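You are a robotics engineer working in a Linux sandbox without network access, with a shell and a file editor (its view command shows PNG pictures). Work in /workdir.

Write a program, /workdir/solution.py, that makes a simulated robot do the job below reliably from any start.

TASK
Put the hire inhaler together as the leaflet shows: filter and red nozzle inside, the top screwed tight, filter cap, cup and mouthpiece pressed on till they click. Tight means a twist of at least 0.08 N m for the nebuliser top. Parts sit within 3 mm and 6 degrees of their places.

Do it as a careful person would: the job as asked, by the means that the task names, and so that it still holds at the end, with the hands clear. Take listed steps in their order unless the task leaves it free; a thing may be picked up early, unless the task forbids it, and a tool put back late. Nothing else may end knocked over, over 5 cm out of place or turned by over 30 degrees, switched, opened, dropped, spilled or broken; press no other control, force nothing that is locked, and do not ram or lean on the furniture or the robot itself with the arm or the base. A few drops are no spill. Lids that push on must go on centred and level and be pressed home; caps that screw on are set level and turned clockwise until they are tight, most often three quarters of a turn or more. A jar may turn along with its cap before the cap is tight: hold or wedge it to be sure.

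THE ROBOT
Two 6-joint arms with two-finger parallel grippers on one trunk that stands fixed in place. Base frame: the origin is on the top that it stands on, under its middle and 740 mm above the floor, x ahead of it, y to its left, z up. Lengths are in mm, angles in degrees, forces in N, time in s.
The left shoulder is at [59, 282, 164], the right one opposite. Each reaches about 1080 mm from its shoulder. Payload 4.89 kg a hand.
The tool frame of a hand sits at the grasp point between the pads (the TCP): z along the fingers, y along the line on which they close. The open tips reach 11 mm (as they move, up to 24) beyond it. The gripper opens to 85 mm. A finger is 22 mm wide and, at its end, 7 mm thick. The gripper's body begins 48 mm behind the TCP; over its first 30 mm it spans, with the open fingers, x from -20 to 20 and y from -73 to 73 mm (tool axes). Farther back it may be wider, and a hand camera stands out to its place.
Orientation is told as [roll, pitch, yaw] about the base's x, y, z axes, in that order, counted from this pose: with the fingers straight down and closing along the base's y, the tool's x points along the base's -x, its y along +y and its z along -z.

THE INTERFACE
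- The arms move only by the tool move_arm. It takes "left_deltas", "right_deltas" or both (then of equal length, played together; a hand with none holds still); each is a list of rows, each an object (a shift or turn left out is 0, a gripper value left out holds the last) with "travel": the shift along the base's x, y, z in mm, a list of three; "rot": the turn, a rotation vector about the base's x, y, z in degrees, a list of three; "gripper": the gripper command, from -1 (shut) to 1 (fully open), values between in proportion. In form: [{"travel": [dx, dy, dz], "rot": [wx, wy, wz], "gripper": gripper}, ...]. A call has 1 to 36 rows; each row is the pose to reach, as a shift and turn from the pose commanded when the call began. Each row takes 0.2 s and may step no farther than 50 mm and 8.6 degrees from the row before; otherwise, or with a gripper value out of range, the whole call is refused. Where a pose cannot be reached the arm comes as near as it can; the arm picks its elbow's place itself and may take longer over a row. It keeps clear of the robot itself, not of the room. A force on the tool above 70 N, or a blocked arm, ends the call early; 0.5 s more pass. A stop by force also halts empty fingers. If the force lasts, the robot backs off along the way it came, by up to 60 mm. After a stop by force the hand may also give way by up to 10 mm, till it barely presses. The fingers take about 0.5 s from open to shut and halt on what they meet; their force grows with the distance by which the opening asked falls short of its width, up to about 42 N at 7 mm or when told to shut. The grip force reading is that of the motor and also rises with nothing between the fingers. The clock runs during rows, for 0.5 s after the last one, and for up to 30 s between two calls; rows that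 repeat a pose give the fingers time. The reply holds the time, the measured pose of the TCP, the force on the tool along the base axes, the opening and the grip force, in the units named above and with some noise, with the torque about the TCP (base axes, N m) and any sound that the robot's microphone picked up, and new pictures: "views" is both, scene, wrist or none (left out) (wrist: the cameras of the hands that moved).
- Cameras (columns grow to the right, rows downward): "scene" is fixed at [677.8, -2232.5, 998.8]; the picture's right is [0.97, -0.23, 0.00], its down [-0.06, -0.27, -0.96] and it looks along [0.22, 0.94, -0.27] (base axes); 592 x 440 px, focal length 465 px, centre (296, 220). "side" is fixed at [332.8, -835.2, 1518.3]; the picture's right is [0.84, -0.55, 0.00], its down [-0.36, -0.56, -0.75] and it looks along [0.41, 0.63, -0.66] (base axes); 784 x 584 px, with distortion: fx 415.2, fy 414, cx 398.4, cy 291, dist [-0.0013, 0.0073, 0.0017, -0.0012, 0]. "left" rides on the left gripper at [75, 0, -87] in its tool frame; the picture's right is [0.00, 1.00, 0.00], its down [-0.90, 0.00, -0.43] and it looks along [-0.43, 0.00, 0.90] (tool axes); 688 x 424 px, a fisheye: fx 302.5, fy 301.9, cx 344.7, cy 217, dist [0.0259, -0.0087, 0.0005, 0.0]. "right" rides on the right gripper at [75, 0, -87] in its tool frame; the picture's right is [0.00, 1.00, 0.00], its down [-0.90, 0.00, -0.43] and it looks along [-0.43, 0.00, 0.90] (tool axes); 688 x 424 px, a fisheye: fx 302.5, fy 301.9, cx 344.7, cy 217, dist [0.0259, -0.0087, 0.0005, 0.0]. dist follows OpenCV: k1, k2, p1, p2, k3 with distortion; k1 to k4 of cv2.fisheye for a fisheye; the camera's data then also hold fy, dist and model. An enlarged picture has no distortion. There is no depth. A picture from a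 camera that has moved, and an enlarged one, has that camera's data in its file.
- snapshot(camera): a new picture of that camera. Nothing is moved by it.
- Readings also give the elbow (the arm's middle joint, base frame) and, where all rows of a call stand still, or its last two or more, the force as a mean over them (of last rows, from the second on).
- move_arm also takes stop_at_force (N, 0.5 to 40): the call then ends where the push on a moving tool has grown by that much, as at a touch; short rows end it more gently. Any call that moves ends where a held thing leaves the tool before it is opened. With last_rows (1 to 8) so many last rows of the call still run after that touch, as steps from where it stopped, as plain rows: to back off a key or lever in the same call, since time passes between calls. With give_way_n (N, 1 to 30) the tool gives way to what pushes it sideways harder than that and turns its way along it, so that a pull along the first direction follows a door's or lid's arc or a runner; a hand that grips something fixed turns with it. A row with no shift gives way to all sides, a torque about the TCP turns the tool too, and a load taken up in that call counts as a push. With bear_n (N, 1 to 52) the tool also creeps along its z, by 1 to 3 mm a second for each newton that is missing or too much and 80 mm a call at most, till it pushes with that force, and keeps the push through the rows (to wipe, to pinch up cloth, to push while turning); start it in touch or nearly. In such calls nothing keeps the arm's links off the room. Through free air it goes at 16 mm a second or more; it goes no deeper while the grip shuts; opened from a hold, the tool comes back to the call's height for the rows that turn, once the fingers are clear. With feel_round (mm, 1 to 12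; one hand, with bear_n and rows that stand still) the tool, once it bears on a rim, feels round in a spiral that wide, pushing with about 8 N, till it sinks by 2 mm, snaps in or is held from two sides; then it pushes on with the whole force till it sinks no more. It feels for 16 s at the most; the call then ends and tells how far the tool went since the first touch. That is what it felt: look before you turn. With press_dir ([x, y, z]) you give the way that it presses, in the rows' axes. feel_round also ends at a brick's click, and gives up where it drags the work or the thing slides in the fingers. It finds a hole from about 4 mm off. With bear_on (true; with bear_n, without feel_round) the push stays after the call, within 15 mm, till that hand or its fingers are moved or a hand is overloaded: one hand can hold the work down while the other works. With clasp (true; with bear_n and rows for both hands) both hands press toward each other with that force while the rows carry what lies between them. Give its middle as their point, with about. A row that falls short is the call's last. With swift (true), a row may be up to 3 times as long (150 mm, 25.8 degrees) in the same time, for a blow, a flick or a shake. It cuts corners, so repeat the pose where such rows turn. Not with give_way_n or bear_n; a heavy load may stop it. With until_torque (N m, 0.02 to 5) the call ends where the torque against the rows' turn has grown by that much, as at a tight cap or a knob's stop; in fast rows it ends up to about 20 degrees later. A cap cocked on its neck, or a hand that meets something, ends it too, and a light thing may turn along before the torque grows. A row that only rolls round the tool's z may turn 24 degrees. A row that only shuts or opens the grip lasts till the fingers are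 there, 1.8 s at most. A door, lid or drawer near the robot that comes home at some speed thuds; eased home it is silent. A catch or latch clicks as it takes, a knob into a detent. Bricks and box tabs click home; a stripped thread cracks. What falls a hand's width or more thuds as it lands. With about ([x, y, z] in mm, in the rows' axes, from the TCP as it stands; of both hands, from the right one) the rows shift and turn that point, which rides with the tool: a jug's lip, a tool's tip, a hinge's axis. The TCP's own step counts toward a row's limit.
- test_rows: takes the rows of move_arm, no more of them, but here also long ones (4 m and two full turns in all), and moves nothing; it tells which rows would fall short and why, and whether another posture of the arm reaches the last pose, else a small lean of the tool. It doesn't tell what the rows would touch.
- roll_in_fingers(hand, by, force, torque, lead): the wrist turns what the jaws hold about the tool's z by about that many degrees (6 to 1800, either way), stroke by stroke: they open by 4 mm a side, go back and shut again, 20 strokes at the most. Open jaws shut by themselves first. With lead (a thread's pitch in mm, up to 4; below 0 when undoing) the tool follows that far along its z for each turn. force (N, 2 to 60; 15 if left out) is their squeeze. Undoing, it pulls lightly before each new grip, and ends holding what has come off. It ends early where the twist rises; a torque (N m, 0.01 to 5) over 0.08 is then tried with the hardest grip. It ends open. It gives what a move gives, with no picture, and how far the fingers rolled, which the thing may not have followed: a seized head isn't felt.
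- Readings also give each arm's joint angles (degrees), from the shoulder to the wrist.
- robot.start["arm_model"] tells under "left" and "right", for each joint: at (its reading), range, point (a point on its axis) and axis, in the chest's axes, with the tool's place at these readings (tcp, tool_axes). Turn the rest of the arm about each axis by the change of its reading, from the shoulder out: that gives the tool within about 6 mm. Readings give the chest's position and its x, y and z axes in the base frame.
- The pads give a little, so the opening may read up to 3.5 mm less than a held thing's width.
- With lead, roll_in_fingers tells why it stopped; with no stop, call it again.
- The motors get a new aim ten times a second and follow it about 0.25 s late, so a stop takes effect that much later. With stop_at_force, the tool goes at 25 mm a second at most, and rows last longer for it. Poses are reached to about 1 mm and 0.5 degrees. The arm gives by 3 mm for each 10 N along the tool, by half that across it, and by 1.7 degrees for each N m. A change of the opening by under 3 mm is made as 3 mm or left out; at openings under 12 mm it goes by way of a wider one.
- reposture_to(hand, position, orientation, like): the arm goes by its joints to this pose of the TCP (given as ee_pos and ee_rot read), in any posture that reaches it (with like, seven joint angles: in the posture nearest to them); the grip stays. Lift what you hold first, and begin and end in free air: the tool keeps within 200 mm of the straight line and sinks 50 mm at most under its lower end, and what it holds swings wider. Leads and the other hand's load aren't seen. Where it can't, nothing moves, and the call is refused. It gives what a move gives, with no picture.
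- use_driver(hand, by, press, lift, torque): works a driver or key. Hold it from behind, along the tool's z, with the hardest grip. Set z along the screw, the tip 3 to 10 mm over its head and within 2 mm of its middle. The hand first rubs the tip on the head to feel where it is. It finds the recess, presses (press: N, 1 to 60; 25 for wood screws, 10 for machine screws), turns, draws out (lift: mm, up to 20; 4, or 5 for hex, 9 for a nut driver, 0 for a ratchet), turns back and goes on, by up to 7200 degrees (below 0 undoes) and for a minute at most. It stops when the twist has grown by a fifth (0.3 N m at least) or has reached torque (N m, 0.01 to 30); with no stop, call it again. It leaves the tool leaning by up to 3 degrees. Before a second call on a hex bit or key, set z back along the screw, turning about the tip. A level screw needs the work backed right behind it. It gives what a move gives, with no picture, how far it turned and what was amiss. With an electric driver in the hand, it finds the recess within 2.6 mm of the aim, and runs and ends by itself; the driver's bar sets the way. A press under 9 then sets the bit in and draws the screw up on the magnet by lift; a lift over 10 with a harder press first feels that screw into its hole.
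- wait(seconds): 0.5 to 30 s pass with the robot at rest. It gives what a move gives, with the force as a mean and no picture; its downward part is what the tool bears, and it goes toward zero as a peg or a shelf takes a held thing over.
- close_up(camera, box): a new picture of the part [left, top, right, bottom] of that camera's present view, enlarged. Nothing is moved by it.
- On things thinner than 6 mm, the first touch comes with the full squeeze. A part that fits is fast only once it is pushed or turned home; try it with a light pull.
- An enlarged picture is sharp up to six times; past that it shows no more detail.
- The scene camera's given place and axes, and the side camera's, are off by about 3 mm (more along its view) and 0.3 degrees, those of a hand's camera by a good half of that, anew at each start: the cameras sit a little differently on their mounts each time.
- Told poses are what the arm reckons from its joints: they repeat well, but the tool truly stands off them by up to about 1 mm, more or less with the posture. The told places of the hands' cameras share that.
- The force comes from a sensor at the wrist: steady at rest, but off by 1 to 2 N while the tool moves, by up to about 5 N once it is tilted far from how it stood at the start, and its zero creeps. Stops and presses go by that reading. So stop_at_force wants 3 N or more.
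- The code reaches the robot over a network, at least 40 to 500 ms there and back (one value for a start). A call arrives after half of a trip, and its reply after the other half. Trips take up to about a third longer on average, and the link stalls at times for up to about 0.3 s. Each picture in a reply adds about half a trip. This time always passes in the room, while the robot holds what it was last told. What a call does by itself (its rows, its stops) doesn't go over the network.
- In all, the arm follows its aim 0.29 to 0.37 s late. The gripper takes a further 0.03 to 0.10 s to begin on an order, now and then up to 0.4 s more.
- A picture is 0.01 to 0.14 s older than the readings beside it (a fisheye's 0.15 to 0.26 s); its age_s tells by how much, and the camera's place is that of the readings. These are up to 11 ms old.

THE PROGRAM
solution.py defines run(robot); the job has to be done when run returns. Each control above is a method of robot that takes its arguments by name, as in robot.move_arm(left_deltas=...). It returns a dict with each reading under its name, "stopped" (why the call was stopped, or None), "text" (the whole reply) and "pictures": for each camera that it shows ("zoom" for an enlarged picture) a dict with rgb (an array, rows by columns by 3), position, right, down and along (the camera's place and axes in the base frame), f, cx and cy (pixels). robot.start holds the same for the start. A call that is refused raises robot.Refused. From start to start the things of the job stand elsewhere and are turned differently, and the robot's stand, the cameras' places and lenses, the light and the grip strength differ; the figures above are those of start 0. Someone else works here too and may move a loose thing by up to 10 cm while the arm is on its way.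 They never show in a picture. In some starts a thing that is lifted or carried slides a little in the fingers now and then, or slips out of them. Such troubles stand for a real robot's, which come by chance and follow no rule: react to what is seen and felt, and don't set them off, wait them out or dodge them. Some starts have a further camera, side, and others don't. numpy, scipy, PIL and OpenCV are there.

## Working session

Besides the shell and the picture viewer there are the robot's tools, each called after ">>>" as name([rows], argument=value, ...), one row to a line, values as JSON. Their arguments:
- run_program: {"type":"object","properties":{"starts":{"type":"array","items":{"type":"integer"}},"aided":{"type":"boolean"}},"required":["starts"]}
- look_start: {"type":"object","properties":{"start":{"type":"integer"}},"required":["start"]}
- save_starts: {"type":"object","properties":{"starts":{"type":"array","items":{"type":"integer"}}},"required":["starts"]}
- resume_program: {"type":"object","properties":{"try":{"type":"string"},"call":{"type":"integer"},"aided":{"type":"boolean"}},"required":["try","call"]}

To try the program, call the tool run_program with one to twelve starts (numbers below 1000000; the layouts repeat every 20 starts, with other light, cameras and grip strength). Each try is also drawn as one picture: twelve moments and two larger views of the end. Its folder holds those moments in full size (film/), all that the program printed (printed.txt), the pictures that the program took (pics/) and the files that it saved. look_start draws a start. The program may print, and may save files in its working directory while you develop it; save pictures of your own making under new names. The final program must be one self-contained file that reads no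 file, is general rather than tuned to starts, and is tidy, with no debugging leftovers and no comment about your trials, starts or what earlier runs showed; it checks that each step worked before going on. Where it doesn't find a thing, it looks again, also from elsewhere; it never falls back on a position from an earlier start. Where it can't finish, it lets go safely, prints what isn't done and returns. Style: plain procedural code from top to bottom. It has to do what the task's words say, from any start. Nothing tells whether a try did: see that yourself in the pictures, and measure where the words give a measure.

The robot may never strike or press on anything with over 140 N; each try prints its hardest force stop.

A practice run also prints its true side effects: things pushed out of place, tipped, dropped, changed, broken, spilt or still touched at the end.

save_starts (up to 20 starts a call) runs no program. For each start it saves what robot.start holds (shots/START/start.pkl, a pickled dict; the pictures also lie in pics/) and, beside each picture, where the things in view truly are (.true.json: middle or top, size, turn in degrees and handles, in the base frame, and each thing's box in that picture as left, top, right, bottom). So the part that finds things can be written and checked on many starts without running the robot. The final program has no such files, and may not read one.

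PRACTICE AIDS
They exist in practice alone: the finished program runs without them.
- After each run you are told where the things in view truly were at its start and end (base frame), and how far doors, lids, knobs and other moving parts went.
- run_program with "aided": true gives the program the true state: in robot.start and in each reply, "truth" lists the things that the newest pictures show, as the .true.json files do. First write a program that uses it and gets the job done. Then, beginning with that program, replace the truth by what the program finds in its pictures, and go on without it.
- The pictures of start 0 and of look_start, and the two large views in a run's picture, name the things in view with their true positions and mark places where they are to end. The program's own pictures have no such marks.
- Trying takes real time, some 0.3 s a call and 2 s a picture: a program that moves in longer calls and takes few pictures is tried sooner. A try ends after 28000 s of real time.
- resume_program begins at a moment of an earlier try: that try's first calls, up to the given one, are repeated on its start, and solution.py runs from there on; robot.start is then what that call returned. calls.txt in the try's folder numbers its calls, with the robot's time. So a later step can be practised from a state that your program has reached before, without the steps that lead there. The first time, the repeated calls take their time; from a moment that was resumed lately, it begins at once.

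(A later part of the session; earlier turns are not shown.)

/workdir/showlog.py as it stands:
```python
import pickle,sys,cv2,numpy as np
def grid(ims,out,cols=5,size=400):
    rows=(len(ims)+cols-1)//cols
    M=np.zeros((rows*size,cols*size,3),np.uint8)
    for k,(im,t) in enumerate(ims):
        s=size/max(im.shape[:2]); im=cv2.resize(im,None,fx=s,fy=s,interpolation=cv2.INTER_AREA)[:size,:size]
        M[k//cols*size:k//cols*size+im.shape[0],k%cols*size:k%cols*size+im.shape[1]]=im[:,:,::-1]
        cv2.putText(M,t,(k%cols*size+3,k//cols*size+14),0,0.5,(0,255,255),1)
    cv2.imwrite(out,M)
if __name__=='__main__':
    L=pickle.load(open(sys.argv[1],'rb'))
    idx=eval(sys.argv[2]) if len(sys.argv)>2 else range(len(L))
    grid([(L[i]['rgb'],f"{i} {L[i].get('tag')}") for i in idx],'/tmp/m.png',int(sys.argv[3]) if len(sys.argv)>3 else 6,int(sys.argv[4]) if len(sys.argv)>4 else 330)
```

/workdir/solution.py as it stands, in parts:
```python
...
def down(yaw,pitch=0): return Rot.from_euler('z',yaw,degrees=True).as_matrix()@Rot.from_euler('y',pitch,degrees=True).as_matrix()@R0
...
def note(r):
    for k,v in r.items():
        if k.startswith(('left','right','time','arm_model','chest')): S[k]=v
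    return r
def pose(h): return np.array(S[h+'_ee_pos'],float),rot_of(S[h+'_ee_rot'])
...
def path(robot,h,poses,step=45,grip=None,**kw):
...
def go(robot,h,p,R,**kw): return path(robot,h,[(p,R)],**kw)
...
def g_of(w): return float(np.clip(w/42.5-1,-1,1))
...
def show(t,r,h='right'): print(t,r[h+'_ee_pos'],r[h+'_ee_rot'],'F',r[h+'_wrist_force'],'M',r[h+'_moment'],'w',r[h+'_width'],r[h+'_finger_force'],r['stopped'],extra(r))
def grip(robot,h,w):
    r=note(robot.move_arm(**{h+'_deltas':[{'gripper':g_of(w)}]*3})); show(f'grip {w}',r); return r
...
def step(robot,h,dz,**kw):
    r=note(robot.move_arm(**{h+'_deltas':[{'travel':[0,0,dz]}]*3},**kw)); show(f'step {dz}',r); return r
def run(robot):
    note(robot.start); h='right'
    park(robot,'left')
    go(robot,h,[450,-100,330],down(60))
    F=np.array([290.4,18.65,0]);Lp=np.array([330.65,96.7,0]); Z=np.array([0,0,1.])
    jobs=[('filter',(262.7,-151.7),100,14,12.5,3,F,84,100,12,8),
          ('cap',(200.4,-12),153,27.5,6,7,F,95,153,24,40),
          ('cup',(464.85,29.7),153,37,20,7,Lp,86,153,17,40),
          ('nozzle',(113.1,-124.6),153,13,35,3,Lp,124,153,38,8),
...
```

```bash
cd /workdir; sed -e "s/\['stops so far[^]]*\]//" runs/006_start0/printed.txt | cut -c1-230 | head -150; python3 showlog.py runs/006_start0/log.pkl 'range(24)' 5 380
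```

```text
go left [241.8 284.1 612.3] [241.8, 284.1, 612.2] [0.0, 0.1, 0.0] None [0.5, -23.4, 0.0, 63.3, 39.9, 90.0, 0.5]
go right [ 450. -100.  330.] [449.8, -99.1, 329.8] [0.0, 0.1, 60.2] None [24.1, -0.6, 0.0, 93.1, 92.4, 90.1, -36.1]
===== filter
go right [ 262.7 -151.7  100. ] [263.0, -152.4, 100.4] [0.0, -0.3, 99.7] None [29.2, -14.8, 0.0, 141.2, 126.5, 89.8, -70.5]
go right [ 262.7 -151.7   36.5] [262.3, -151.9, 36.0] [0.1, 0.2, 100.2] None [29.6, -4.3, 0.0, 146.4, 142.0, 90.1, -70.6]
go right [ 262.7 -151.7   36.5] [263.7, -151.1, 37.1] [0.0, 0.2, 100.2] None [29.6, -4.3, 0.0, 146.2, 141.8, 90.1, -70.6]
go right [ 262.7 -151.7   36.5] [262.3, -151.9, 36.1] [-0.2, -0.3, 99.7] None [29.2, -4.6, 0.0, 146.8, 142.5, 89.8, -70.4]
grip 11 [262.3, -151.9, 36.2] [-0.1, -0.3, 99.7] F [0.4, 0.2, 0.2] M [0.0, 0.05, -0.03] w 13.7 17.8 None []
go right [ 262.7 -151.7   56.2] [262.2, -152.3, 56.4] [0.1, 0.2, 100.2] None [29.6, -8.0, 0.0, 144.9, 136.7, 90.2, -70.6]
go right [290.4  18.6 132.2] [290.6, 18.9, 132.3] [0.0, -0.3, 99.7] None [46.5, 6.3, 0.0, 116.6, 123.1, 89.8, -53.2]
go right [290.4  18.6 123.2] [290.5, 18.7, 122.9] [0.2, 0.2, 100.2] None [46.6, 7.3, 0.0, 116.9, 123.9, 90.0, -53.6]
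step 0 [290.5, 18.7, 123.0] [0.2, 0.2, 100.2] F [-0.1, 0.2, 0.6] M [0.01, -0.01, 0.0] w 13.7 17.9 None []
touch [290.8, 19.1, 116.3] [0.2, 0.2, 100.2] F [-0.3, 0.2, -0.3] M [-0.02, -0.06, -0.02] w 13.7 17.6 stopped in row 8 (right hand): the force on the tool changed by as much as was asked; the commanded pose now lies on the row's li
bottom at 80.1
step -1.5 [290.8, 19.1, 116.3] [0.2, 0.2, 100.2] F [-1.0, -0.4, 3.1] M [-0.04, -0.06, -0.02] w 13.7 18.5 None []
step -1.5 [290.8, 19.1, 116.3] [0.2, 0.2, 100.2] F [-1.2, -0.8, 5.6] M [-0.04, -0.01, -0.03] w 13.7 17.5 None []
step -1.5 [290.6, 19.1, 115.2] [0.2, 0.2, 100.2] F [-1.5, -1.5, 7.3] M [-0.03, 0.03, -0.02] w 13.7 18.2 None []
step -1.5 [290.6, 19.1, 115.1] [0.2, 0.2, 100.2] F [-2.1, -2.3, 10.6] M [-0.03, 0.05, -0.03] w 13.7 18.1 None []
bottom at 78.89999999999999
grip 30 [290.6, 19.1, 115.1] [0.2, 0.2, 100.2] F [-0.1, 0.0, 0.4] M [0.03, -0.02, -0.03] w 30.0 0.0 None []
go right [290.6  19.1 165.1] [290.4, 18.7, 160.6] [-0.4, -0.1, 99.7] None [46.7, 4.1, 0.0, 114.2, 118.7, 90.2, -53.0]
[('inhaler compressor', [313.0, 61.0, 43.0], 63.0, 0), ('air filter', [291.0, 19.0, 88.0], 19.0, 1), ('nozzle insert', [113.0, -125.0, 23.0], 41.0, 0), ('filter cap', [201.0, -12.0, 12.0], 38.0, 0), ('medicine cup', [465.0, 30.0, 
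===== cap
go right [200.4 -12.  100. ] [200.5, -11.9, 100.2] [0.3, 0.2, 153.3] None [53.1, 0.9, 0.0, 128.0, 128.7, 90.3, -100.2]
go right [200.4 -12.   30. ] [207.9, 0.1, 54.5] [-5.6, 0.6, 153.4] None [52.9, 6.6, 0.0, 133.4, 145.5, 89.6, -100.5]
go right [200.4 -12.   30. ] [206.4, -2.1, 61.7] [-7.9, 0.8, 153.8] stopped in row 2 (right hand): the force on the tool passed its limit at 106 N (the readings are from after the stop); the commanded pose is now the measured one 
go right [200.4 -12.   30. ] [208.0, 1.8, 57.6] [-5.3, 0.4, 153.3] stopped in row 2 (right hand): the force on the tool passed its limit at 95 N (the readings are from after the stop); the commanded pose is now the measured one [5
grip 20.5 [209.4, 4.9, 65.7] [-6.9, 0.6, 153.3] F [-1.4, 0.3, 26.5] M [0.78, -0.44, 0.01] w 32.8 25.3 None 
go right [200.4 -12.   85.7] [199.7, -14.2, 75.3] [1.9, 0.0, 152.9] None [53.0, 4.0, 0.0, 129.0, 131.1, 90.3, -99.9]
go right [290.4  18.6 172.7] [290.7, 18.7, 172.3] [0.2, -0.2, 152.9] None [46.6, 3.5, 0.0, 112.7, 116.1, 89.9, -106.3]
go right [290.4  18.6 163.7] [290.3, 18.8, 164.3] [0.2, -0.2, 152.9] None [46.6, 4.1, 0.0, 113.5, 117.3, 89.9, -106.3]
step 0 [290.3, 18.8, 164.3] [0.2, -0.2, 152.9] F [0.2, 0.1, 0.4] M [-0.02, 0.05, 0.0] w 31.6 25.7 None 
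touch [290.3, 18.8, 135.4] [0.2, -0.2, 152.9] F [-0.3, 0.5, 0.3] M [-0.06, -0.05, 0.0] w 31.6 26.0 None 
bottom at 69.7
step -1.5 [290.3, 18.5, 133.4] [0.2, -0.2, 152.9] F [0.1, 0.2, 0.2] M [-0.03, 0.0, -0.01] w 31.6 26.3 None 
step -1.5 [290.3, 18.2, 132.2] [0.2, -0.2, 152.9] F [0.2, 0.2, 0.5] M [-0.02, 0.04, -0.01] w 31.6 26.3 None 
step -1.5 [290.3, 18.3, 130.2] [0.2, -0.2, 152.9] F [0.0, 0.0, 0.6] M [0.01, 0.0, 0.0] w 31.6 26.5 None 
step -1.5 [290.3, 18.5, 129.4] [0.2, -0.2, 152.9] F [0.1, 0.1, 0.6] M [0.01, 0.03, 0.01] w 31.6 26.6 None 
step -1.5 [290.4, 18.3, 127.4] [0.2, -0.2, 152.9] F [-0.1, 0.2, 0.7] M [-0.03, -0.04, 0.0] w 31.6 26.1 None 
step -1.5 [290.3, 18.4, 126.4] [0.2, -0.2, 152.9] F [-0.2, 0.2, 0.4] M [-0.01, -0.04, 0.01] w 31.6 25.6 None 
step -1.5 [290.4, 18.3, 124.6] [0.2, -0.2, 152.9] F [-0.2, 0.2, 0.8] M [-0.01, -0.02, 0.01] w 31.6 25.9 None 
step -1.5 [290.4, 18.6, 123.2] [0.2, -0.2, 152.9] F [0.0, 0.1, 0.5] M [0.0, 0.0, 0.02] w 31.6 26.6 None 
step -1.5 [290.2, 18.4, 121.3] [0.2, -0.2, 152.9] F [-0.3, 0.0, 0.8] M [0.01, -0.05, 0.03] w 31.6 26.4 None 
step -1.5 [290.4, 18.3, 120.4] [0.2, -0.2, 152.9] F [-0.1, 0.5, 0.6] M [-0.05, -0.02, 0.01] w 31.6 26.2 None 
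step -1.5 [290.2, 18.6, 118.4] [0.2, -0.2, 152.9] F [-0.1, 0.5, 0.5] M [-0.05, -0.01, 0.02] w 31.6 25.4 None 
step -1.5 [290.3, 18.5, 117.6] [0.2, -0.2, 152.9] F [0.0, 0.5, 0.5] M [-0.05, 0.0, -0.01] w 31.6 26.4 None 
step -1.5 [290.3, 18.5, 115.5] [0.2, -0.2, 152.9] F [-0.1, 0.7, 0.4] M [-0.08, -0.01, 0.01] w 31.6 26.0 None 
step -1.5 [290.3, 18.3, 114.4] [0.2, -0.2, 152.9] F [0.3, 0.6, 0.4] M [-0.07, 0.04, 0.02] w 31.6 25.9 None 
step -1.5 [290.4, 18.5, 112.4] [0.2, -0.2, 152.9] F [0.1, 0.2, 0.4] M [0.0, 0.01, 0.01] w 31.6 25.4 None 
step -1.5 [290.3, 18.5, 111.4] [0.2, -0.2, 152.9] F [0.1, 0.6, 0.2] M [-0.05, 0.01, 0.01] w 31.6 25.6 None 
step -1.5 [290.3, 18.5, 109.6] [0.2, -0.2, 152.9] F [0.2, 0.2, 0.6] M [0.0, 0.03, -0.01] w 31.6 26.0 None 
step -1.5 [290.3, 18.6, 108.6] [0.2, -0.2, 152.9] F [0.4, 0.2, 0.5] M [0.01, 0.06, 0.0] w 31.6 25.9 None 
step -1.5 [290.1, 18.4, 107.1] [0.2, -0.2, 152.9] F [-0.5, -0.5, 2.9] M [-0.07, 0.04, 0.0] w 31.6 26.0 None 
step -1.5 [290.0, 17.7, 105.4] [0.3, -0.2, 152.9] F [-0.8, -2.1, 1.8] M [-0.1, 0.1, -0.01] w 31.6 26.6 None 
step -1.5 [289.8, 18.1, 104.0] [0.4, -0.1, 152.9] F [-1.0, -3.6, 2.5] M [-0.1, 0.1, 0.0] w 31.6 26.2 None 
step -1.5 [289.5, 18.1, 102.2] [0.4, -0.2, 152.9] F [-1.4, -3.3, 2.6] M [-0.16, 0.08, 0.01] w 31.6 25.9 None 
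bottom at 36.5
grip 43.5 [289.8, 18.1, 103.1] [0.4, -0.1, 152.9] F [-0.4, -0.8, 3.4] M [-0.01, 0.02, 0.02] w 46.8 0.0 None 
go right [289.8  18.1 153.1] [289.7, 18.4, 152.3] [-0.2, 0.2, 153.4] None [46.7, 4.7, 0.0, 114.9, 119.9, 90.2, -106.7]
[('inhaler compressor', [313.0, 61.0, 43.0], 62.0, 0), ('air filter', [291.0, 19.0, 88.0], 19.0, 1), ('nozzle insert', [113.0, -125.0, 23.0], 41.0, 0), ('filter cap', [201.0, -12.0, 12.0], 38.0, 0), ('medicine cup', [465.0, 30.0, 
===== cup
go right [464.8  29.7 100. ] [465.4, 29.7, 99.7] [-0.4, -0.1, 152.9] None [35.1, 22.4, 0.0, 101.1, 123.8, 89.7, -117.8]
go right [464.8  29.7  43. ] [465.0, 29.5, 42.7] [0.0, 0.0, 152.9] None [35.2, 27.2, 0.0, 103.8, 131.0, 90.0, -117.7]
grip 30 [465.0, 29.5, 43.0] [0.0, 0.0, 152.9] F [-0.1, 0.4, 0.5] M [-0.02, -0.01, 0.0] w 36.8 32.8 None 
go right [464.8  29.7  63. ] [464.6, 29.4, 62.8] [0.0, 0.0, 152.9] None [35.2, 25.4, 0.0, 102.9, 128.3, 90.0, -117.7]
go right [330.6  96.7 141. ] [330.5, 97.5, 140.9] [0.0, 0.0, 152.9] None [49.1, 17.0, 0.0, 101.6, 118.6, 90.0, -103.7]
go right [330.6  96.7 132. ] [330.4, 96.7, 132.2] [0.0, 0.0, 153.4] None [49.1, 17.4, 0.0, 102.4, 119.9, 90.0, -104.3]
go right [330.6  96.7 132. ] [331.2, 96.3, 132.2] [0.0, 0.0, 152.9] None [49.0, 17.5, 0.0, 102.4, 119.9, 90.0, -103.8]
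go right [330.6  96.7 132. ] [330.1, 96.7, 132.3] [0.0, 0.0, 152.9] None [49.1, 17.4, 0.0, 102.4, 119.9, 90.0, -103.8]
step 0 [330.1, 96.7, 132.2] [0.0, 0.0, 152.9] F [-0.1, 0.3, 0.2] M [-0.05, -0.02, -0.02] w 36.8 32.5 None 
touch [330.7, 96.5, 126.7] [0.0, 0.0, 152.9] F [0.6, 0.4, 0.8] M [-0.04, 0.0, -0.01] w 36.8 32.2 stopped in row 5 (right hand): the force on the tool changed by as much as was asked; the commanded pose now lies on the row's line, 
bottom at 83.7
step -1.5 [330.9, 96.6, 126.4] [-0.1, 0.1, 152.9] F [1.4, 0.6, 2.6] M [-0.06, -0.04, 0.0] w 36.8 32.7 None 
step -1.5 [330.8, 96.7, 126.4] [-0.1, 0.3, 152.9] F [2.3, -0.7, 5.7] M [-0.09, -0.11, 0.0] w 36.8 32.6 None 
step -1.5 [330.7, 96.7, 126.3] [-0.1, 0.4, 152.9] F [1.6, -1.6, 10.6] M [-0.16, -0.09, 0.0] w 36.8 33.2 None 
step -1.5 [330.6, 97.1, 121.3] [0.0, 0.0, 152.9] F [0.8, 0.4, 0.1] M [-0.06, 0.04, -0.01] w 36.8 33.2 None 
step -1.5 [331.1, 96.9, 120.2] [0.0, 0.1, 152.9] F [1.2, 0.3, 0.9] M [-0.09, 0.04, 0.01] w 36.8 32.8 None 
step -1.5 [330.8, 97.1, 118.8] [-0.1, 0.3, 152.9] F [3.5, -0.1, 2.3] M [-0.11, -0.01, -0.01] w 36.8 32.1 None 
step -1.5 [330.8, 97.1, 118.7] [-0.1, 0.2, 152.9] F [3.2, -0.9, 5.2] M [-0.11, 0.02, -0.01] w 36.8 32.7 None 
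step -1.5 [330.8, 97.1, 118.6] [-0.1, 0.2, 152.9] F [2.7, -1.6, 7.7] M [-0.11, 0.03, -0.01] w 36.8 32.3 None 
step -1.5 [331.0, 97.2, 118.5] [-0.1, 0.1, 152.8] F [2.3, -2.3, 12.2] M [-0.12, 0.08, -0.01] w 36.8 33.1 None 
step -1.5 [331.1, 97.4, 118.5] [-0.1, 0.1, 152.9] F [1.9, -3.0, 14.8] M [-0.13, 0.12, -0.01] w 36.8 32.9 None 
step -1.5 [331.3, 97.0, 118.1] [-0.1, 0.1, 152.9] F [2.0, -3.6, 16.8] M [-0.17, 0.13, 0.0] w 36.8 33.2 None 
step -1.5 [331.4, 97.0, 117.8] [-0.1, 0.2, 152.9] F [0.6, -4.9, 21.5] M [-0.19, 0.12, 0.0] w 36.8 32.8 None 
step -1.5 [331.5, 97.1, 117.3] [-0.1, 0.2, 152.9] F [0.1, -4.8, 22.8] M [-0.22, 0.09, 0.0] w 36.8 33.2 None 
step -1.5 [331.5, 97.1, 115.8] [-0.1, 0.2, 152.9] F [-0.1, -4.8, 23.2] M [-0.17, 0.07, 0.0] w 36.8 32.5 None 
step -1.5 [331.4, 97.0, 115.7] [-0.3, 0.2, 152.9] F [0.6, -2.5, 25.6] M [-0.15, 0.1, 0.0] w 36.8 32.6 None 
step -1.5 [331.4, 97.1, 115.2] [-0.1, 0.3, 152.9] F [-0.6, -5.5, 27.5] M [-0.21, 0.1, -0.01] w 36.8 32.4 None 
step -1.5 [331.3, 97.0, 115.0] [-0.4, 0.3, 152.9] F [-0.5, -4.0, 30.3] M [-0.14, 0.09, -0.01] w 36.8 32.5 None 
step -1.5 [331.4, 96.5, 113.7] [-0.3, 0.3, 152.9] F [-1.4, -5.8, 32.7] M [-0.15, 0.08, 0.03] w 36.8 33.6 None ['heard: snap', 'stops so far: 2, the hardest at 106 N']
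step -1.5 [331.4, 96.6, 113.5] [-0.1, 0.3, 152.9] F [-2.2, -7.2, 35.8] M [-0.32, 0.16, 0.03] w 36.8 32.7 None 
step -1.5 [331.4, 96.7, 113.4] [-0.1, 0.3, 152.9] F [-2.6, -8.3, 38.2] M [-0.28, 0.16, 0.05] w 36.8 32.8 None 
step -1.5 [331.4, 96.7, 113.3] [-0.1, 0.3, 152.9] F [-3.6, -9.4, 42.6] M [-0.31, 0.15, 0.04] w 36.8 32.7 None 
bottom at 70.3
grip 53 [331.4, 96.6, 113.2] [-0.1, 0.3, 153.0] F [0.1, 0.4, 0.4] M [-0.04, 0.0, 0.0] w 53.6 0.0 None 
go right [331.4  96.6 163.2] [330.2, 97.1, 146.4] [0.0, -0.2, 153.0] None [49.1, 16.6, 0.0, 101.2, 117.7, 89.9, -103.9]
[('inhaler compressor', [313.0, 61.0, 43.0], 62.0, 0), ('air filter', [291.0, 19.0, 88.0], 19.0, 1), ('nozzle insert', [113.0, -125.0, 23.0], 41.0, 0), ('filter cap', [201.0, -12.0, 12.0], 38.0, 0), ('medicine cup', [332.0, 96.0, 
===== nozzle
go right [ 113.1 -124.6  100. ] [113.5, -125.0, 99.4] [0.1, -0.2, 153.0] None [53.0, -21.9, 0.0, 145.5, 123.4, 89.9, -100.0]
go right [ 113.1 -124.6   59. ] [112.8, -124.6, 59.4] [0.0, -0.2, 153.0] None [53.2, -15.5, 0.0, 149.4, 133.9, 89.9, -99.8]
go right [ 113.1 -124.6   59. ] [112.8, -124.6, 58.4] [-0.1, 0.3, 153.0] None [53.6, -15.3, 0.0, 149.6, 134.5, 90.3, -99.4]
go right [ 113.1 -124.6   59. ] [113.5, -124.4, 59.0] [0.0, -0.2, 153.0] None [53.1, -15.5, 0.0, 149.5, 134.0, 89.8, -99.9]
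grip 10 [113.5, -124.4, 59.0] [0.0, -0.2, 153.0] F [0.3, 0.0, 0.1] M [0.01, 0.0, -0.02] w 12.7 16.8 None 
go right [ 113.1 -124.6   79. ] [112.5, -124.6, 79.5] [0.3, 0.4, 153.0] None [53.7, -18.7, 0.0, 147.3, 128.4, 90.4, -99.3]
go right [330.6  96.7 195. ] [331.1, 97.0, 195.0] [0.1, -0.2, 153.0] None [49.0, 13.9, 0.0, 96.9, 110.7, 89.8, -104.1]
go right [330.6  96.7 186. ] [331.0, 95.8, 185.5] [0.1, -0.2, 153.0] None [48.9, 14.2, 0.0, 98.0, 112.1, 89.8, -104.1]
go right [330.6  96.7 186. ] [330.2, 97.2, 186.0] [-0.1, 0.3, 153.0] None [49.2, 14.3, 0.0, 97.9, 112.3, 90.3, -103.8]
go right [330.6  96.7 186. ] [330.2, 97.2, 186.1] [-0.1, 0.3, 153.0] None [49.2, 14.3, 0.0, 97.9, 112.3, 90.2, -103.8]
step 0 [330.2, 97.2, 186.1] [-0.1, 0.3, 153.0] F [0.0, 0.2, 0.1] M [-0.02, -0.01, -0.02] w 12.7 16.6 None 
touch [331.4, 96.7, 151.5] [0.0, -0.2, 153.0] F [1.1, 0.6, 0.7] M [-0.05, -0.02, 0.01] w 12.7 17.1 stopped in row 11 (right hand): the force on the tool changed by as much as was asked; the commanded pose now lies on the row's lin
bottom at 92.5
step -1.5 [331.2, 96.7, 151.5] [0.0, 0.0, 153.0] F [2.6, -0.8, 2.8] M [-0.06, -0.06, 0.01] w 12.7 16.6 None 
step -1.5 [331.2, 96.8, 151.5] [0.0, 0.0, 153.0] F [2.1, -1.6, 7.3] M [-0.11, -0.04, 0.01] w 12.7 17.4 None 
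step -1.5 [331.3, 96.8, 151.5] [0.0, 0.0, 153.0] F [2.0, -2.2, 9.5] M [-0.11, 0.01, 0.01] w 12.7 17.6 None 
bottom at 92.5
grip 29 [331.4, 96.8, 151.4] [0.0, -0.1, 153.0] F [-0.1, 0.4, 0.3] M [-0.05, -0.01, 0.01] w 28.3 0.1 None 
go right [331.4  96.8 201.4] [330.7, 96.9, 197.0] [-0.1, -0.1, 153.0] None [49.1, 13.7, 0.0, 96.9, 110.7, 89.9, -104.0]
[('inhaler compressor', [313.0, 61.0, 43.0], 62.0, 0), ('air filter', [291.0, 19.0, 88.0], 19.0, 1), ('nozzle insert', [332.0, 97.0, 115.0], 42.0, 0), ('filter cap', [201.0, -12.0, 12.0], 38.0, 0), ('medicine cup', [332.0, 96.0, 9
===== top
go right [382.1 222.2 100. ] [382.1, 222.2, 99.9] [-0.1, -0.1, 153.0] None [52.6, 36.1, 0.0, 78.9, 115.0, 89.9, -100.4]
go right [382.1 222.2  26. ] [381.9, 221.7, 26.3] [0.1, 0.3, 153.0] None [52.7, 41.0, 0.0, 82.5, 123.4, 90.3, -100.3]
go right [382.1 222.2  26. ] [382.0, 222.4, 26.3] [-0.1, -0.2, 153.0] None [52.6, 41.0, 0.0, 82.5, 123.6, 89.8, -100.4]
grip 36.5 [381.9, 222.5, 26.4] [-0.1, -0.1, 153.0] F [0.1, 0.5, 0.7] M [-0.04, -0.02, 0.0] w 43.9 40.8 None 
go right [382.1 222.2  46.4] [382.8, 222.0, 46.0] [-0.1, -0.1, 153.0] None [52.5, 39.6, 0.0, 81.7, 121.4, 89.8, -100.5]
go right [330.6  96.7 174.4] [330.2, 96.8, 174.4] [0.1, 0.0, 153.0] None [49.2, 14.9, 0.0, 98.9, 113.7, 90.1, -103.8]
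go right [330.6  96.7 165.4] [330.6, 96.8, 165.2] [0.1, 0.0, 153.0] None [49.1, 15.5, 0.0, 99.6, 115.0, 90.0, -103.9]
step 0 [330.6, 96.9, 165.3] [0.1, 0.0, 153.0] F [0.4, -0.1, 0.6] M [0.02, 0.04, 0.02] w 43.9 41.2 None 
touch [331.6, 97.0, 146.9] [0.0, 0.1, 153.0] F [0.7, -0.1, 0.6] M [-0.04, 0.01, 0.0] w 43.9 40.9 stopped in row 9 (right hand): the force on the tool changed by as much as was asked; the commanded pose now lies on the row's line, 
bottom at 120.5
step -1.5 [331.5, 97.0, 146.9] [0.0, 0.2, 153.0] F [2.8, -1.0, 2.4] M [-0.05, -0.02, 0.01] w 43.9 40.8 None 
step -1.5 [331.5, 97.0, 146.8] [0.0, 0.2, 153.0] F [2.1, -1.9, 7.2] M [-0.1, 0.02, 0.01] w 43.9 41.3 None 
step -1.5 [331.5, 97.0, 146.8] [0.0, 0.2, 153.0] F [1.8, -2.4, 9.5] M [-0.11, 0.04, 0.01] w 43.9 41.7 None 
bottom at 120.4
turn [331.8, 97.1, 146.4] [0.2, -0.2, 93.3] F [4.4, 1.3, 6.7] M [-0.12, 0.22, 0.0] w 43.9 40.9 None 
[('inhaler compressor', [313.0, 61.0, 43.0], 62.0, 0), ('medicine cup', [332.0, 97.0, 99.0], 14.0, 0), ('nebuliser top', [332.0, 96.0, 141.0], 5.0, 0)]
turn [332.2, 96.9, 146.1] [0.4, 0.0, 33.1] F [4.1, 0.4, 6.4] M [0.18, 0.13, 0.03] w 43.9 41.3 None 
[('inhaler compressor', [313.0, 61.0, 43.0], 62.0, 0), ('medicine cup', [332.0, 97.0, 99.0], 14.0, 0), ('nebuliser top', [332.0, 97.0, 141.0], -55.0, 0)]
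turn [332.1, 96.4, 145.6] [0.6, -0.1, -27.0] F [5.6, -2.9, 7.5] M [0.16, -0.22, 0.02] w 43.9 41.0 None 
[('inhaler compressor', [313.0, 61.0, 43.0], 62.0, 0), ('medicine cup', [332.0, 97.0, 99.0], 14.0, 0), ('nebuliser top', [332.0, 97.0, 140.0], -115.0, 0)]
turn [331.7, 96.1, 144.9] [0.8, 0.1, -86.9] F [2.3, -1.1, 5.5] M [-0.02, -0.26, 0.01] w 43.9 41.2 None 
[('inhaler compressor', [313.0, 61.0, 43.0], 62.0, 0), ('medicine cup', [332.0, 97.0, 99.0], 14.0, 0), ('nebuliser top', [332.0, 97.0, 140.0], -175.0, 0)]
time_s: 230.6
left_ee_pos: [241.9, 284.1, 612.2]
left_ee_rot: [0.0, 0.1, -0.1]
left_wrist_force: [0.0, -0.1, -0.2]
left_mean force: [0.01, -0.1, -0.53]
left_moment: [0.03, -0.02, -0.03]
left_width: 85.2
left_finger_force: 0.0
left_joint angles: [0.5, -23.3, 0.0, 63.3, 39.9, 90.0, 0.5]
```

View /tmp/m.png

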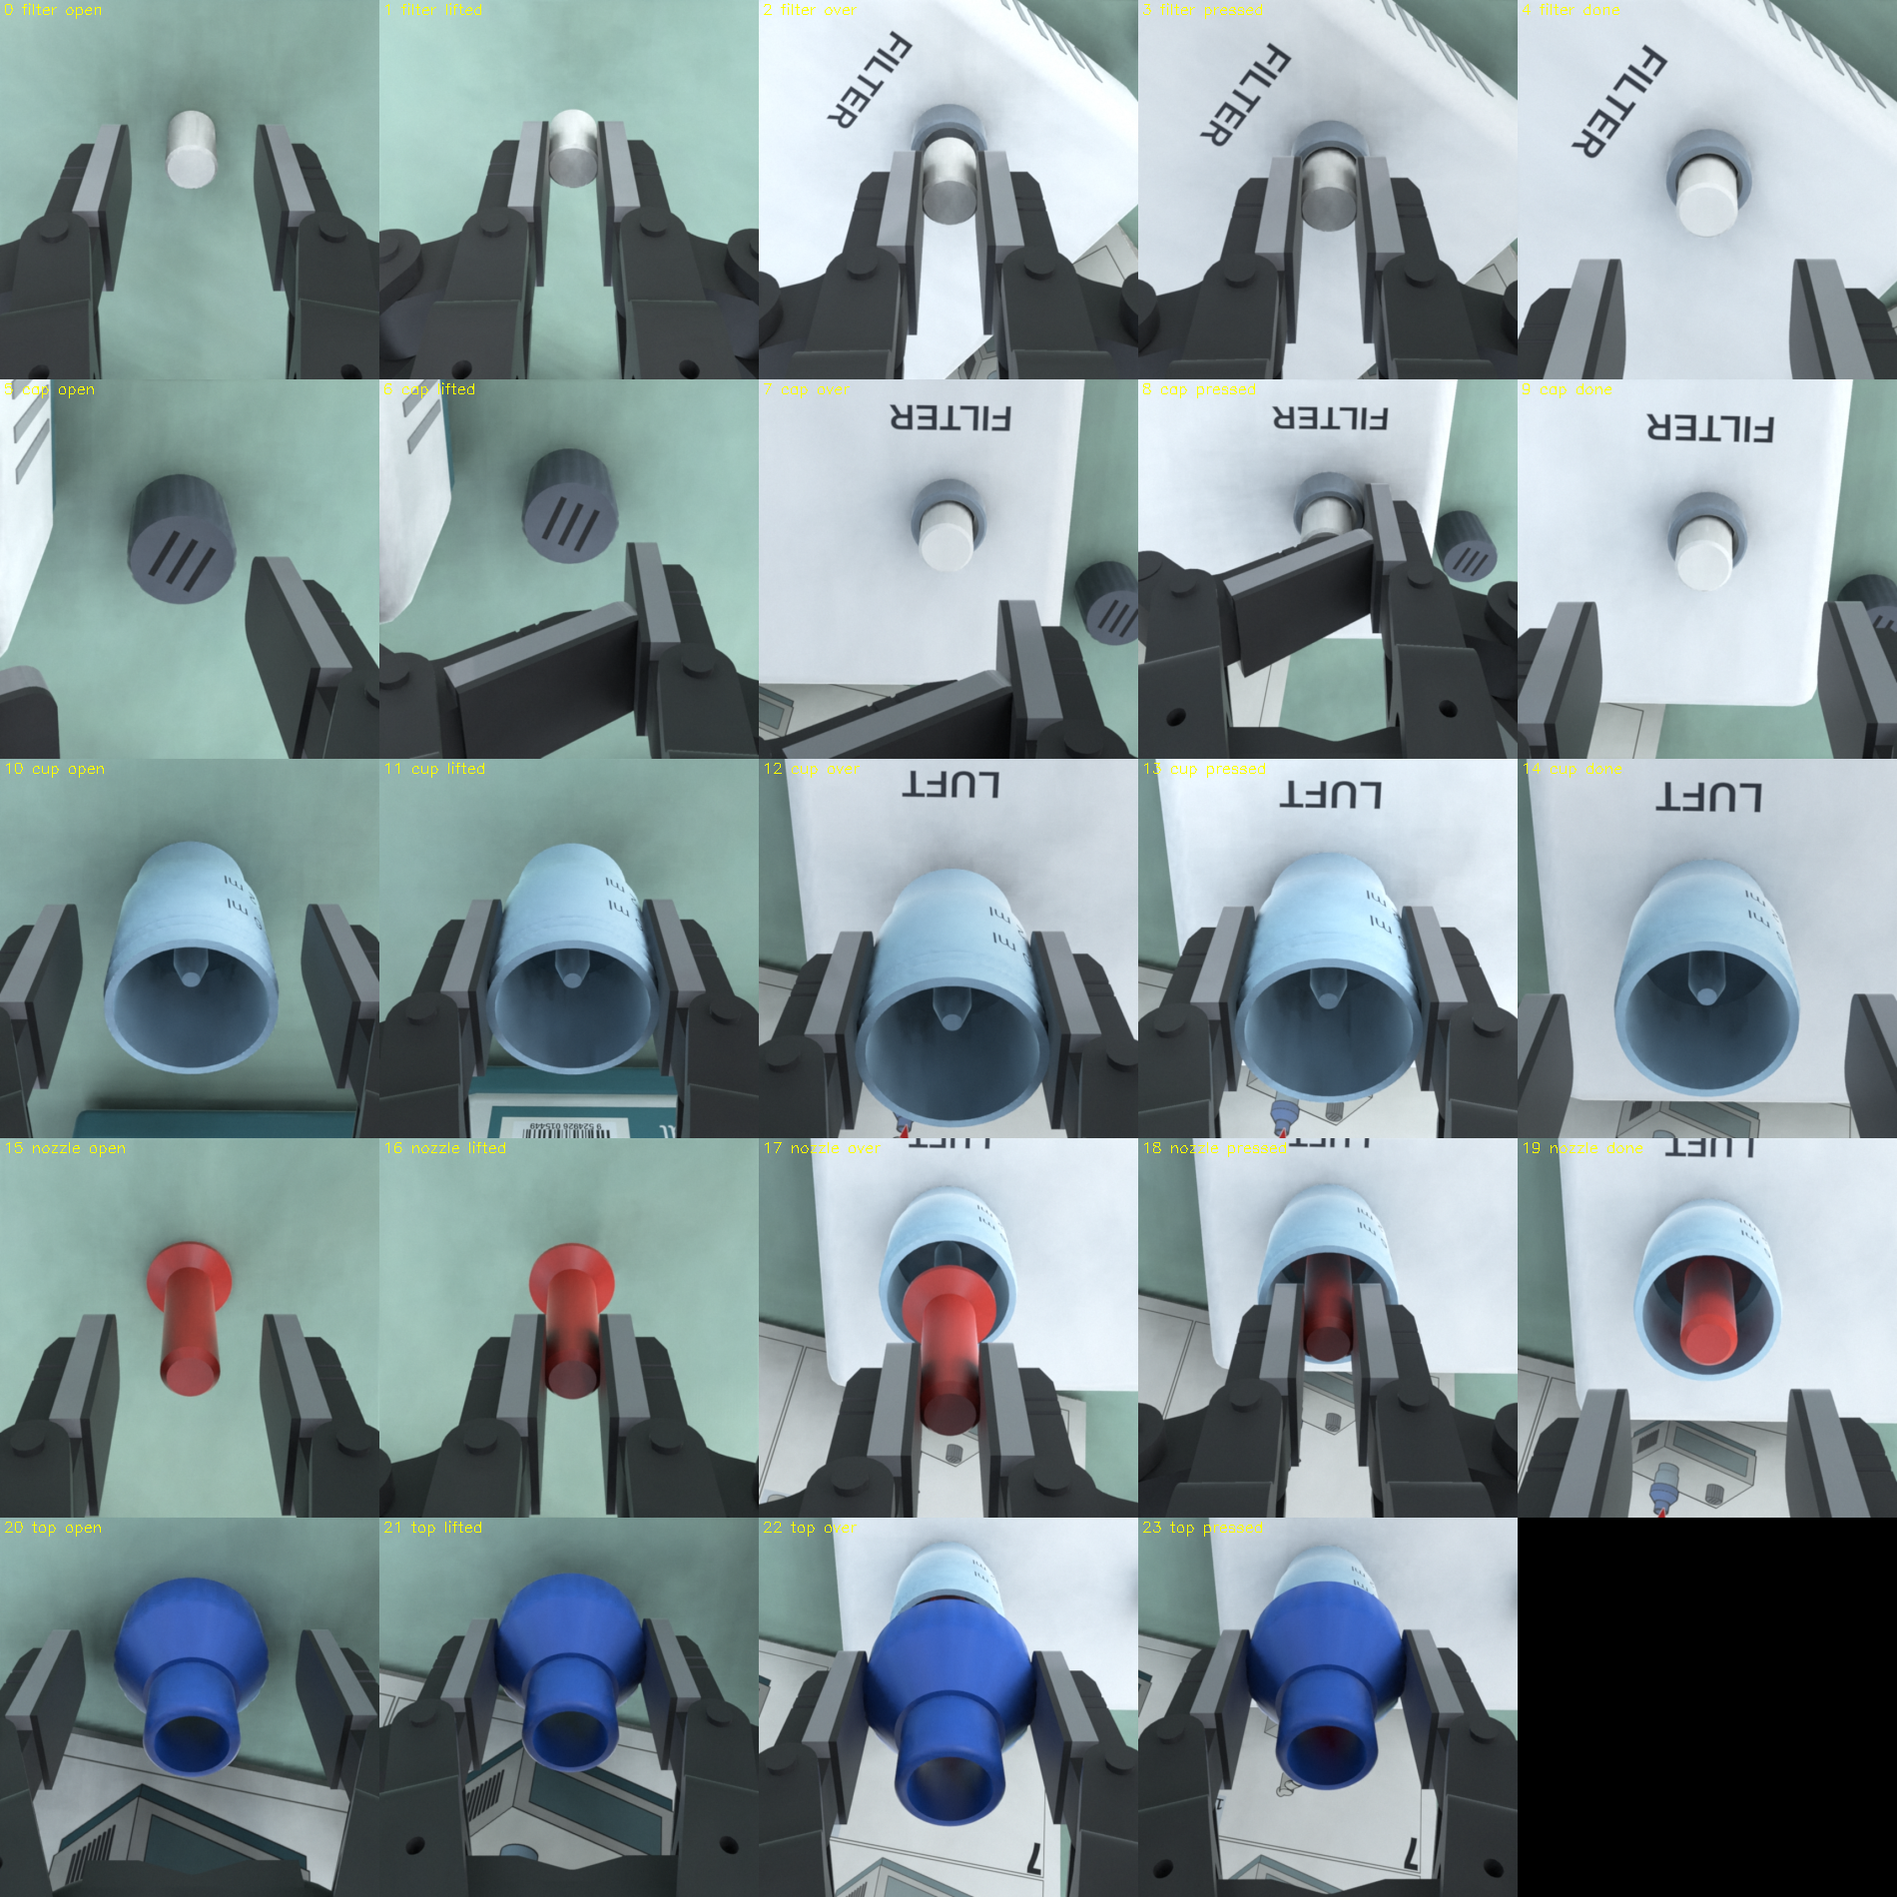

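```bash
cd /workdir; grep -h "touch" runs/006_start0/printed.txt | head -1; tail -3 runs/006_start0/calls.txt; python3 - <<'E'
s=open('solution.py').read()
s=s[:s.index('def run(robot):')]+'''
def tr(robot):
    r=robot.snapshot(camera='right'); print([(t['name'],t['centre'],t['yaw'],t['tilt']) for t in r['truth'] if t['name'][:3] in('neb','med','inh','mou','fil','air')])
def run(robot):
    note(robot.start); h='right'; Z=np.array([0,0,1.])
    print(robot.start.keys())
    grip(robot,h,56)
    p=pose(h)[0]; p[:2]=[331.7,96.8]
    go(robot,h,p+Z*1.5,down(30)); go(robot,h,p+Z*1.5,down(150))
    grip(robot,h,36)
    for i in range(30):
        r=note(robot.move_arm(right_deltas=[{'rot':[0,0,-5.]}]+[{'rot':[0,0,-10],'travel':[0,0,-0.07]}]*3)); show('turn',r)
        if abs(r['right_moment'][2])>0.25 or i==22: break
    tr(robot)
    grip(robot,h,60)
    go(robot,h,pose(h)[0]+60*Z,pose(h)[1])
    P=np.array([471.2,322.5,0]); T=np.array([331.7,96.8,0]); yaw=166
    path(robot,h,[(T+230*Z,down(60)),(T+230*Z,down(yaw)),(P+230*Z,down(yaw)),(P+100*Z,down(yaw))],grip=g_of(48))
    go(robot,h,P+(12+24)*Z,down(yaw))
    grip(robot,h,0); zg=pose(h)[0][2]
    path(robot,h,[(P+230*Z,down(yaw)),(T+230*Z,down(152)),(T+(160+zg+5)*Z,down(152))])
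    r=robot.snapshot(camera='right')
    r=note(robot.move_arm(right_deltas=[{'travel':[0,0,-d]} for d in np.linspace(0,25,12)[1:].tolist()],stop_at_force=4)); show('touch',r)
    print('bottom at',r[h+'_ee_pos'][2]-zg)
    for i in range(26):
        if abs(r[h+'_wrist_force'][2])>45: break
        r=step(robot,h,-1.5)
    grip(robot,h,45)
    go(robot,h,pose(h)[0]+60*Z,pose(h)[1]); go(robot,h,T+260*Z,pose(h)[1])
    tr(robot)
    P=np.array([200.4,-12,0]); T=np.array([290.5,18.9,0]); yaw=63
    path(robot,h,[(P+260*Z,down(yaw)),(P+100*Z,down(yaw))],grip=g_of(44))
    go(robot,h,P+(6+24)*Z,down(yaw),stop_at_force=10)
    grip(robot,h,0); zg=pose(h)[0][2]
    path(robot,h,[(P+200*Z,down(yaw)),(P+200*Z,down(153)),(T+200*Z,down(153)),(T+(98+zg+5)*Z,down(153))])
    r=robot.snapshot(camera='right')
    r=note(robot.move_arm(right_deltas=[{'travel':[0,0,-d]} for d in np.linspace(0,30,12)[1:].tolist()],stop_at_force=4)); show('touch',r)
    print('bottom at',r[h+'_ee_pos'][2]-zg)
    for i in range(26):
        if abs(r[h+'_wrist_force'][2])>45: break
        r=step(robot,h,-1.5)
    grip(robot,h,45)
    go(robot,h,T+230*Z,pose(h)[1])
    tr(robot)
'''
open('solution.py','w').write(s)
E
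```

```text
touch [290.8, 19.1, 116.3] [0.2, 0.2, 100.2] F [-0.3, 0.2, -0.3] M [-0.02, -0.06, -0.02] w 13.7 17.6 stopped in row 8 (right hand): the force on the tool changed by as much as was asked; the commanded pose now lies on the row's line, as far along as the tool got ["stopped in row 8 (right hand): the force on the tool changed by as much as was asked; the commanded pose now lies on the row's line, as far along as the tool got"]
144 222.9 s move_arm
145 226.8 s move_arm
146 230.6 s move_arm
```

>>> resume_program(try="runs/006_start0", call=146, aided=true)

```text
start 0: the program ran to its end; ended at 406 s after 96 calls; force stops 2, the hardest at 106 N; side effects: none; picture: runs/007_start0/film.png
truly, at the start (base frame, mm): inhaler compressor middle [313.0, 61.0, 43.0], turned 63.0 degrees; air filter middle [263.0, -152.0, 10.0], turned 19.0 degrees; nozzle insert middle [113.0, -125.0, 23.0], turned 41.0 degrees; filter cap middle [201.0, -12.0, 12.0], turned 38.0 degrees; medicine cup middle [465.0, 30.0, 25.0], turned 15.0 degrees; nebuliser top middle [382.0, 222.0, 21.0], turned 64.0 degrees; mouthpiece middle [480.0, 320.0, 19.0], turned 76.0 degrees; leaflet middle [271.0, 305.0, 133.0], turned 47.0 degrees
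truly, at the end (base frame, mm): inhaler compressor middle [313.0, 61.0, 43.0], turned 62.0 degrees; air filter middle [291.0, 20.0, 86.0], turned 19.0 degrees; nozzle insert middle [332.0, 97.0, 115.0], turned 42.0 degrees; filter cap middle [291.0, 19.0, 87.0], turned 134.0 degrees; medicine cup middle [332.0, 97.0, 99.0], turned 14.0 degrees; nebuliser top middle [332.0, 97.0, 138.0], turned -44.0 degrees; mouthpiece middle [340.0, 93.0, 162.0], turned 62.0 degrees; leaflet middle [271.0, 305.0, 133.0], turned 47.0 degrees
9.3, 104.9] [0.2, 0.2, 152.9] F [-0.7, -4.5, 18.4] M [-0.09, 0.03, -0.03] w 27.2 41.8 None ['stops so far: 2, the hardest at 106 N']
step -1.5 [291.7, 19.3, 104.9] [0.2, 0.1, 153.0] F [-3.7, -4.7, 21.3] M [-0.12, 0.08, -0.04] w 27.2 42.0 None ['stops so far: 2, the hardest at 106 N']
step -1.5 [291.6, 19.4, 104.7] [0.2, 0.2, 152.9] F [-2.1, -6.3, 26.2] M [-0.14, 0.07, -0.04] w 27.2 41.5 None ['stops so far: 2, the hardest at 106 N']
step -1.5 [291.6, 19.3, 104.7] [0.1, 0.0, 153.0] F [-4.3, -3.1, 28.2] M [-0.11, 0.13, -0.04] w 27.2 41.8 None ['stops so far: 2, the hardest at 106 N']
step -1.5 [291.5, 19.3, 103.3] [0.2, 0.2, 152.9] F [-2.5, -7.2, 29.5] M [-0.11, 0.11, -0.06] w 27.2 41.3 None ['stops so far: 2, the hardest at 106 N']
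step -1.5 [291.8, 19.2, 101.7] [0.2, 0.2, 152.9] F [-2.3, -7.2, 29.3] M [-0.11, 0.1, -0.05] w 27.2 41.3 None ['stops so far: 2, the hardest at 106 N']
step -1.5 [291.7, 19.2, 100.5] [0.2, 0.1, 152.9] F [-4.7, -6.3, 28.9] M [-0.12, 0.14, -0.05] w 27.2 42.0 None ['stops so far: 2, the hardest at 106 N']
step -1.5 [291.4, 19.1, 98.4] [0.0, 0.1, 152.9] F [-1.7, -6.9, 26.0] M [-0.12, 0.11, -0.02] w 27.2 41.8 None ['stops so far: 2, the hardest at 106 N']
step -1.5 [291.4, 19.1, 98.4] [0.0, 0.1, 152.9] F [-2.4, -8.3, 30.3] M [-0.09, 0.17, 0.0] w 27.2 41.8 None ['stops so far: 2, the hardest at 106 N']
step -1.5 [291.4, 19.1, 98.4] [0.0, 0.1, 153.0] F [-4.8, -11.2, 37.6] M [0.08, 0.05, 0.02] w 27.2 41.2 None ['stops so far: 2, the hardest at 106 N']
step -1.5 [291.5, 19.1, 98.4] [0.0, 0.1, 153.0] F [-3.4, -9.5, 36.5] M [-0.1, 0.22, -0.02] w 27.2 41.9 None ['stops so far: 2, the hardest at 106 N']
step -1.5 [291.5, 19.1, 98.4] [0.0, 0.1, 153.0] F [-5.7, -12.2, 44.6] M [0.25, 0.12, -0.05] w 27.2 42.1 None ['stops so far: 2, the hardest at 106 N']
step -1.5 [291.5, 19.1, 98.4] [0.0, 0.1, 153.0] F [-6.4, -13.2, 47.2] M [0.2, 0.12, 0.0] w 27.2 41.9 None ['stops so far: 2, the hardest at 106 N']
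grip 45 [291.5, 19.1, 98.6] [0.0, 0.1, 153.0] F [0.3, 0.3, 0.8] M [-0.02, 0.03, 0.01] w 44.9 0.1 None ['stops so far: 2, the hardest at 106 N']
go right [290.5  18.9 230. ] [290.2, 18.6, 211.2] [-0.1, 0.1, 153.0] None [46.6, 1.2, 0.0, 109.1, 110.3, 90.1, -106.3]
[('inhaler compressor', [313.0, 61.0, 43.0], 62.0, 0), ('air filter', [291.0, 20.0, 86.0], 19.0, 0), ('filter cap', [291.0, 19.0, 87.0], 134.0, 0), ('medicine cup', [332.0, 97.0, 99.0], 14.0, 0), ('nebuliser top', [332.0, 97.0, 138.0], -44.0, 0), ('mouthpiece', [340.0, 93.0, 162.0], 62.0, 0)]
```

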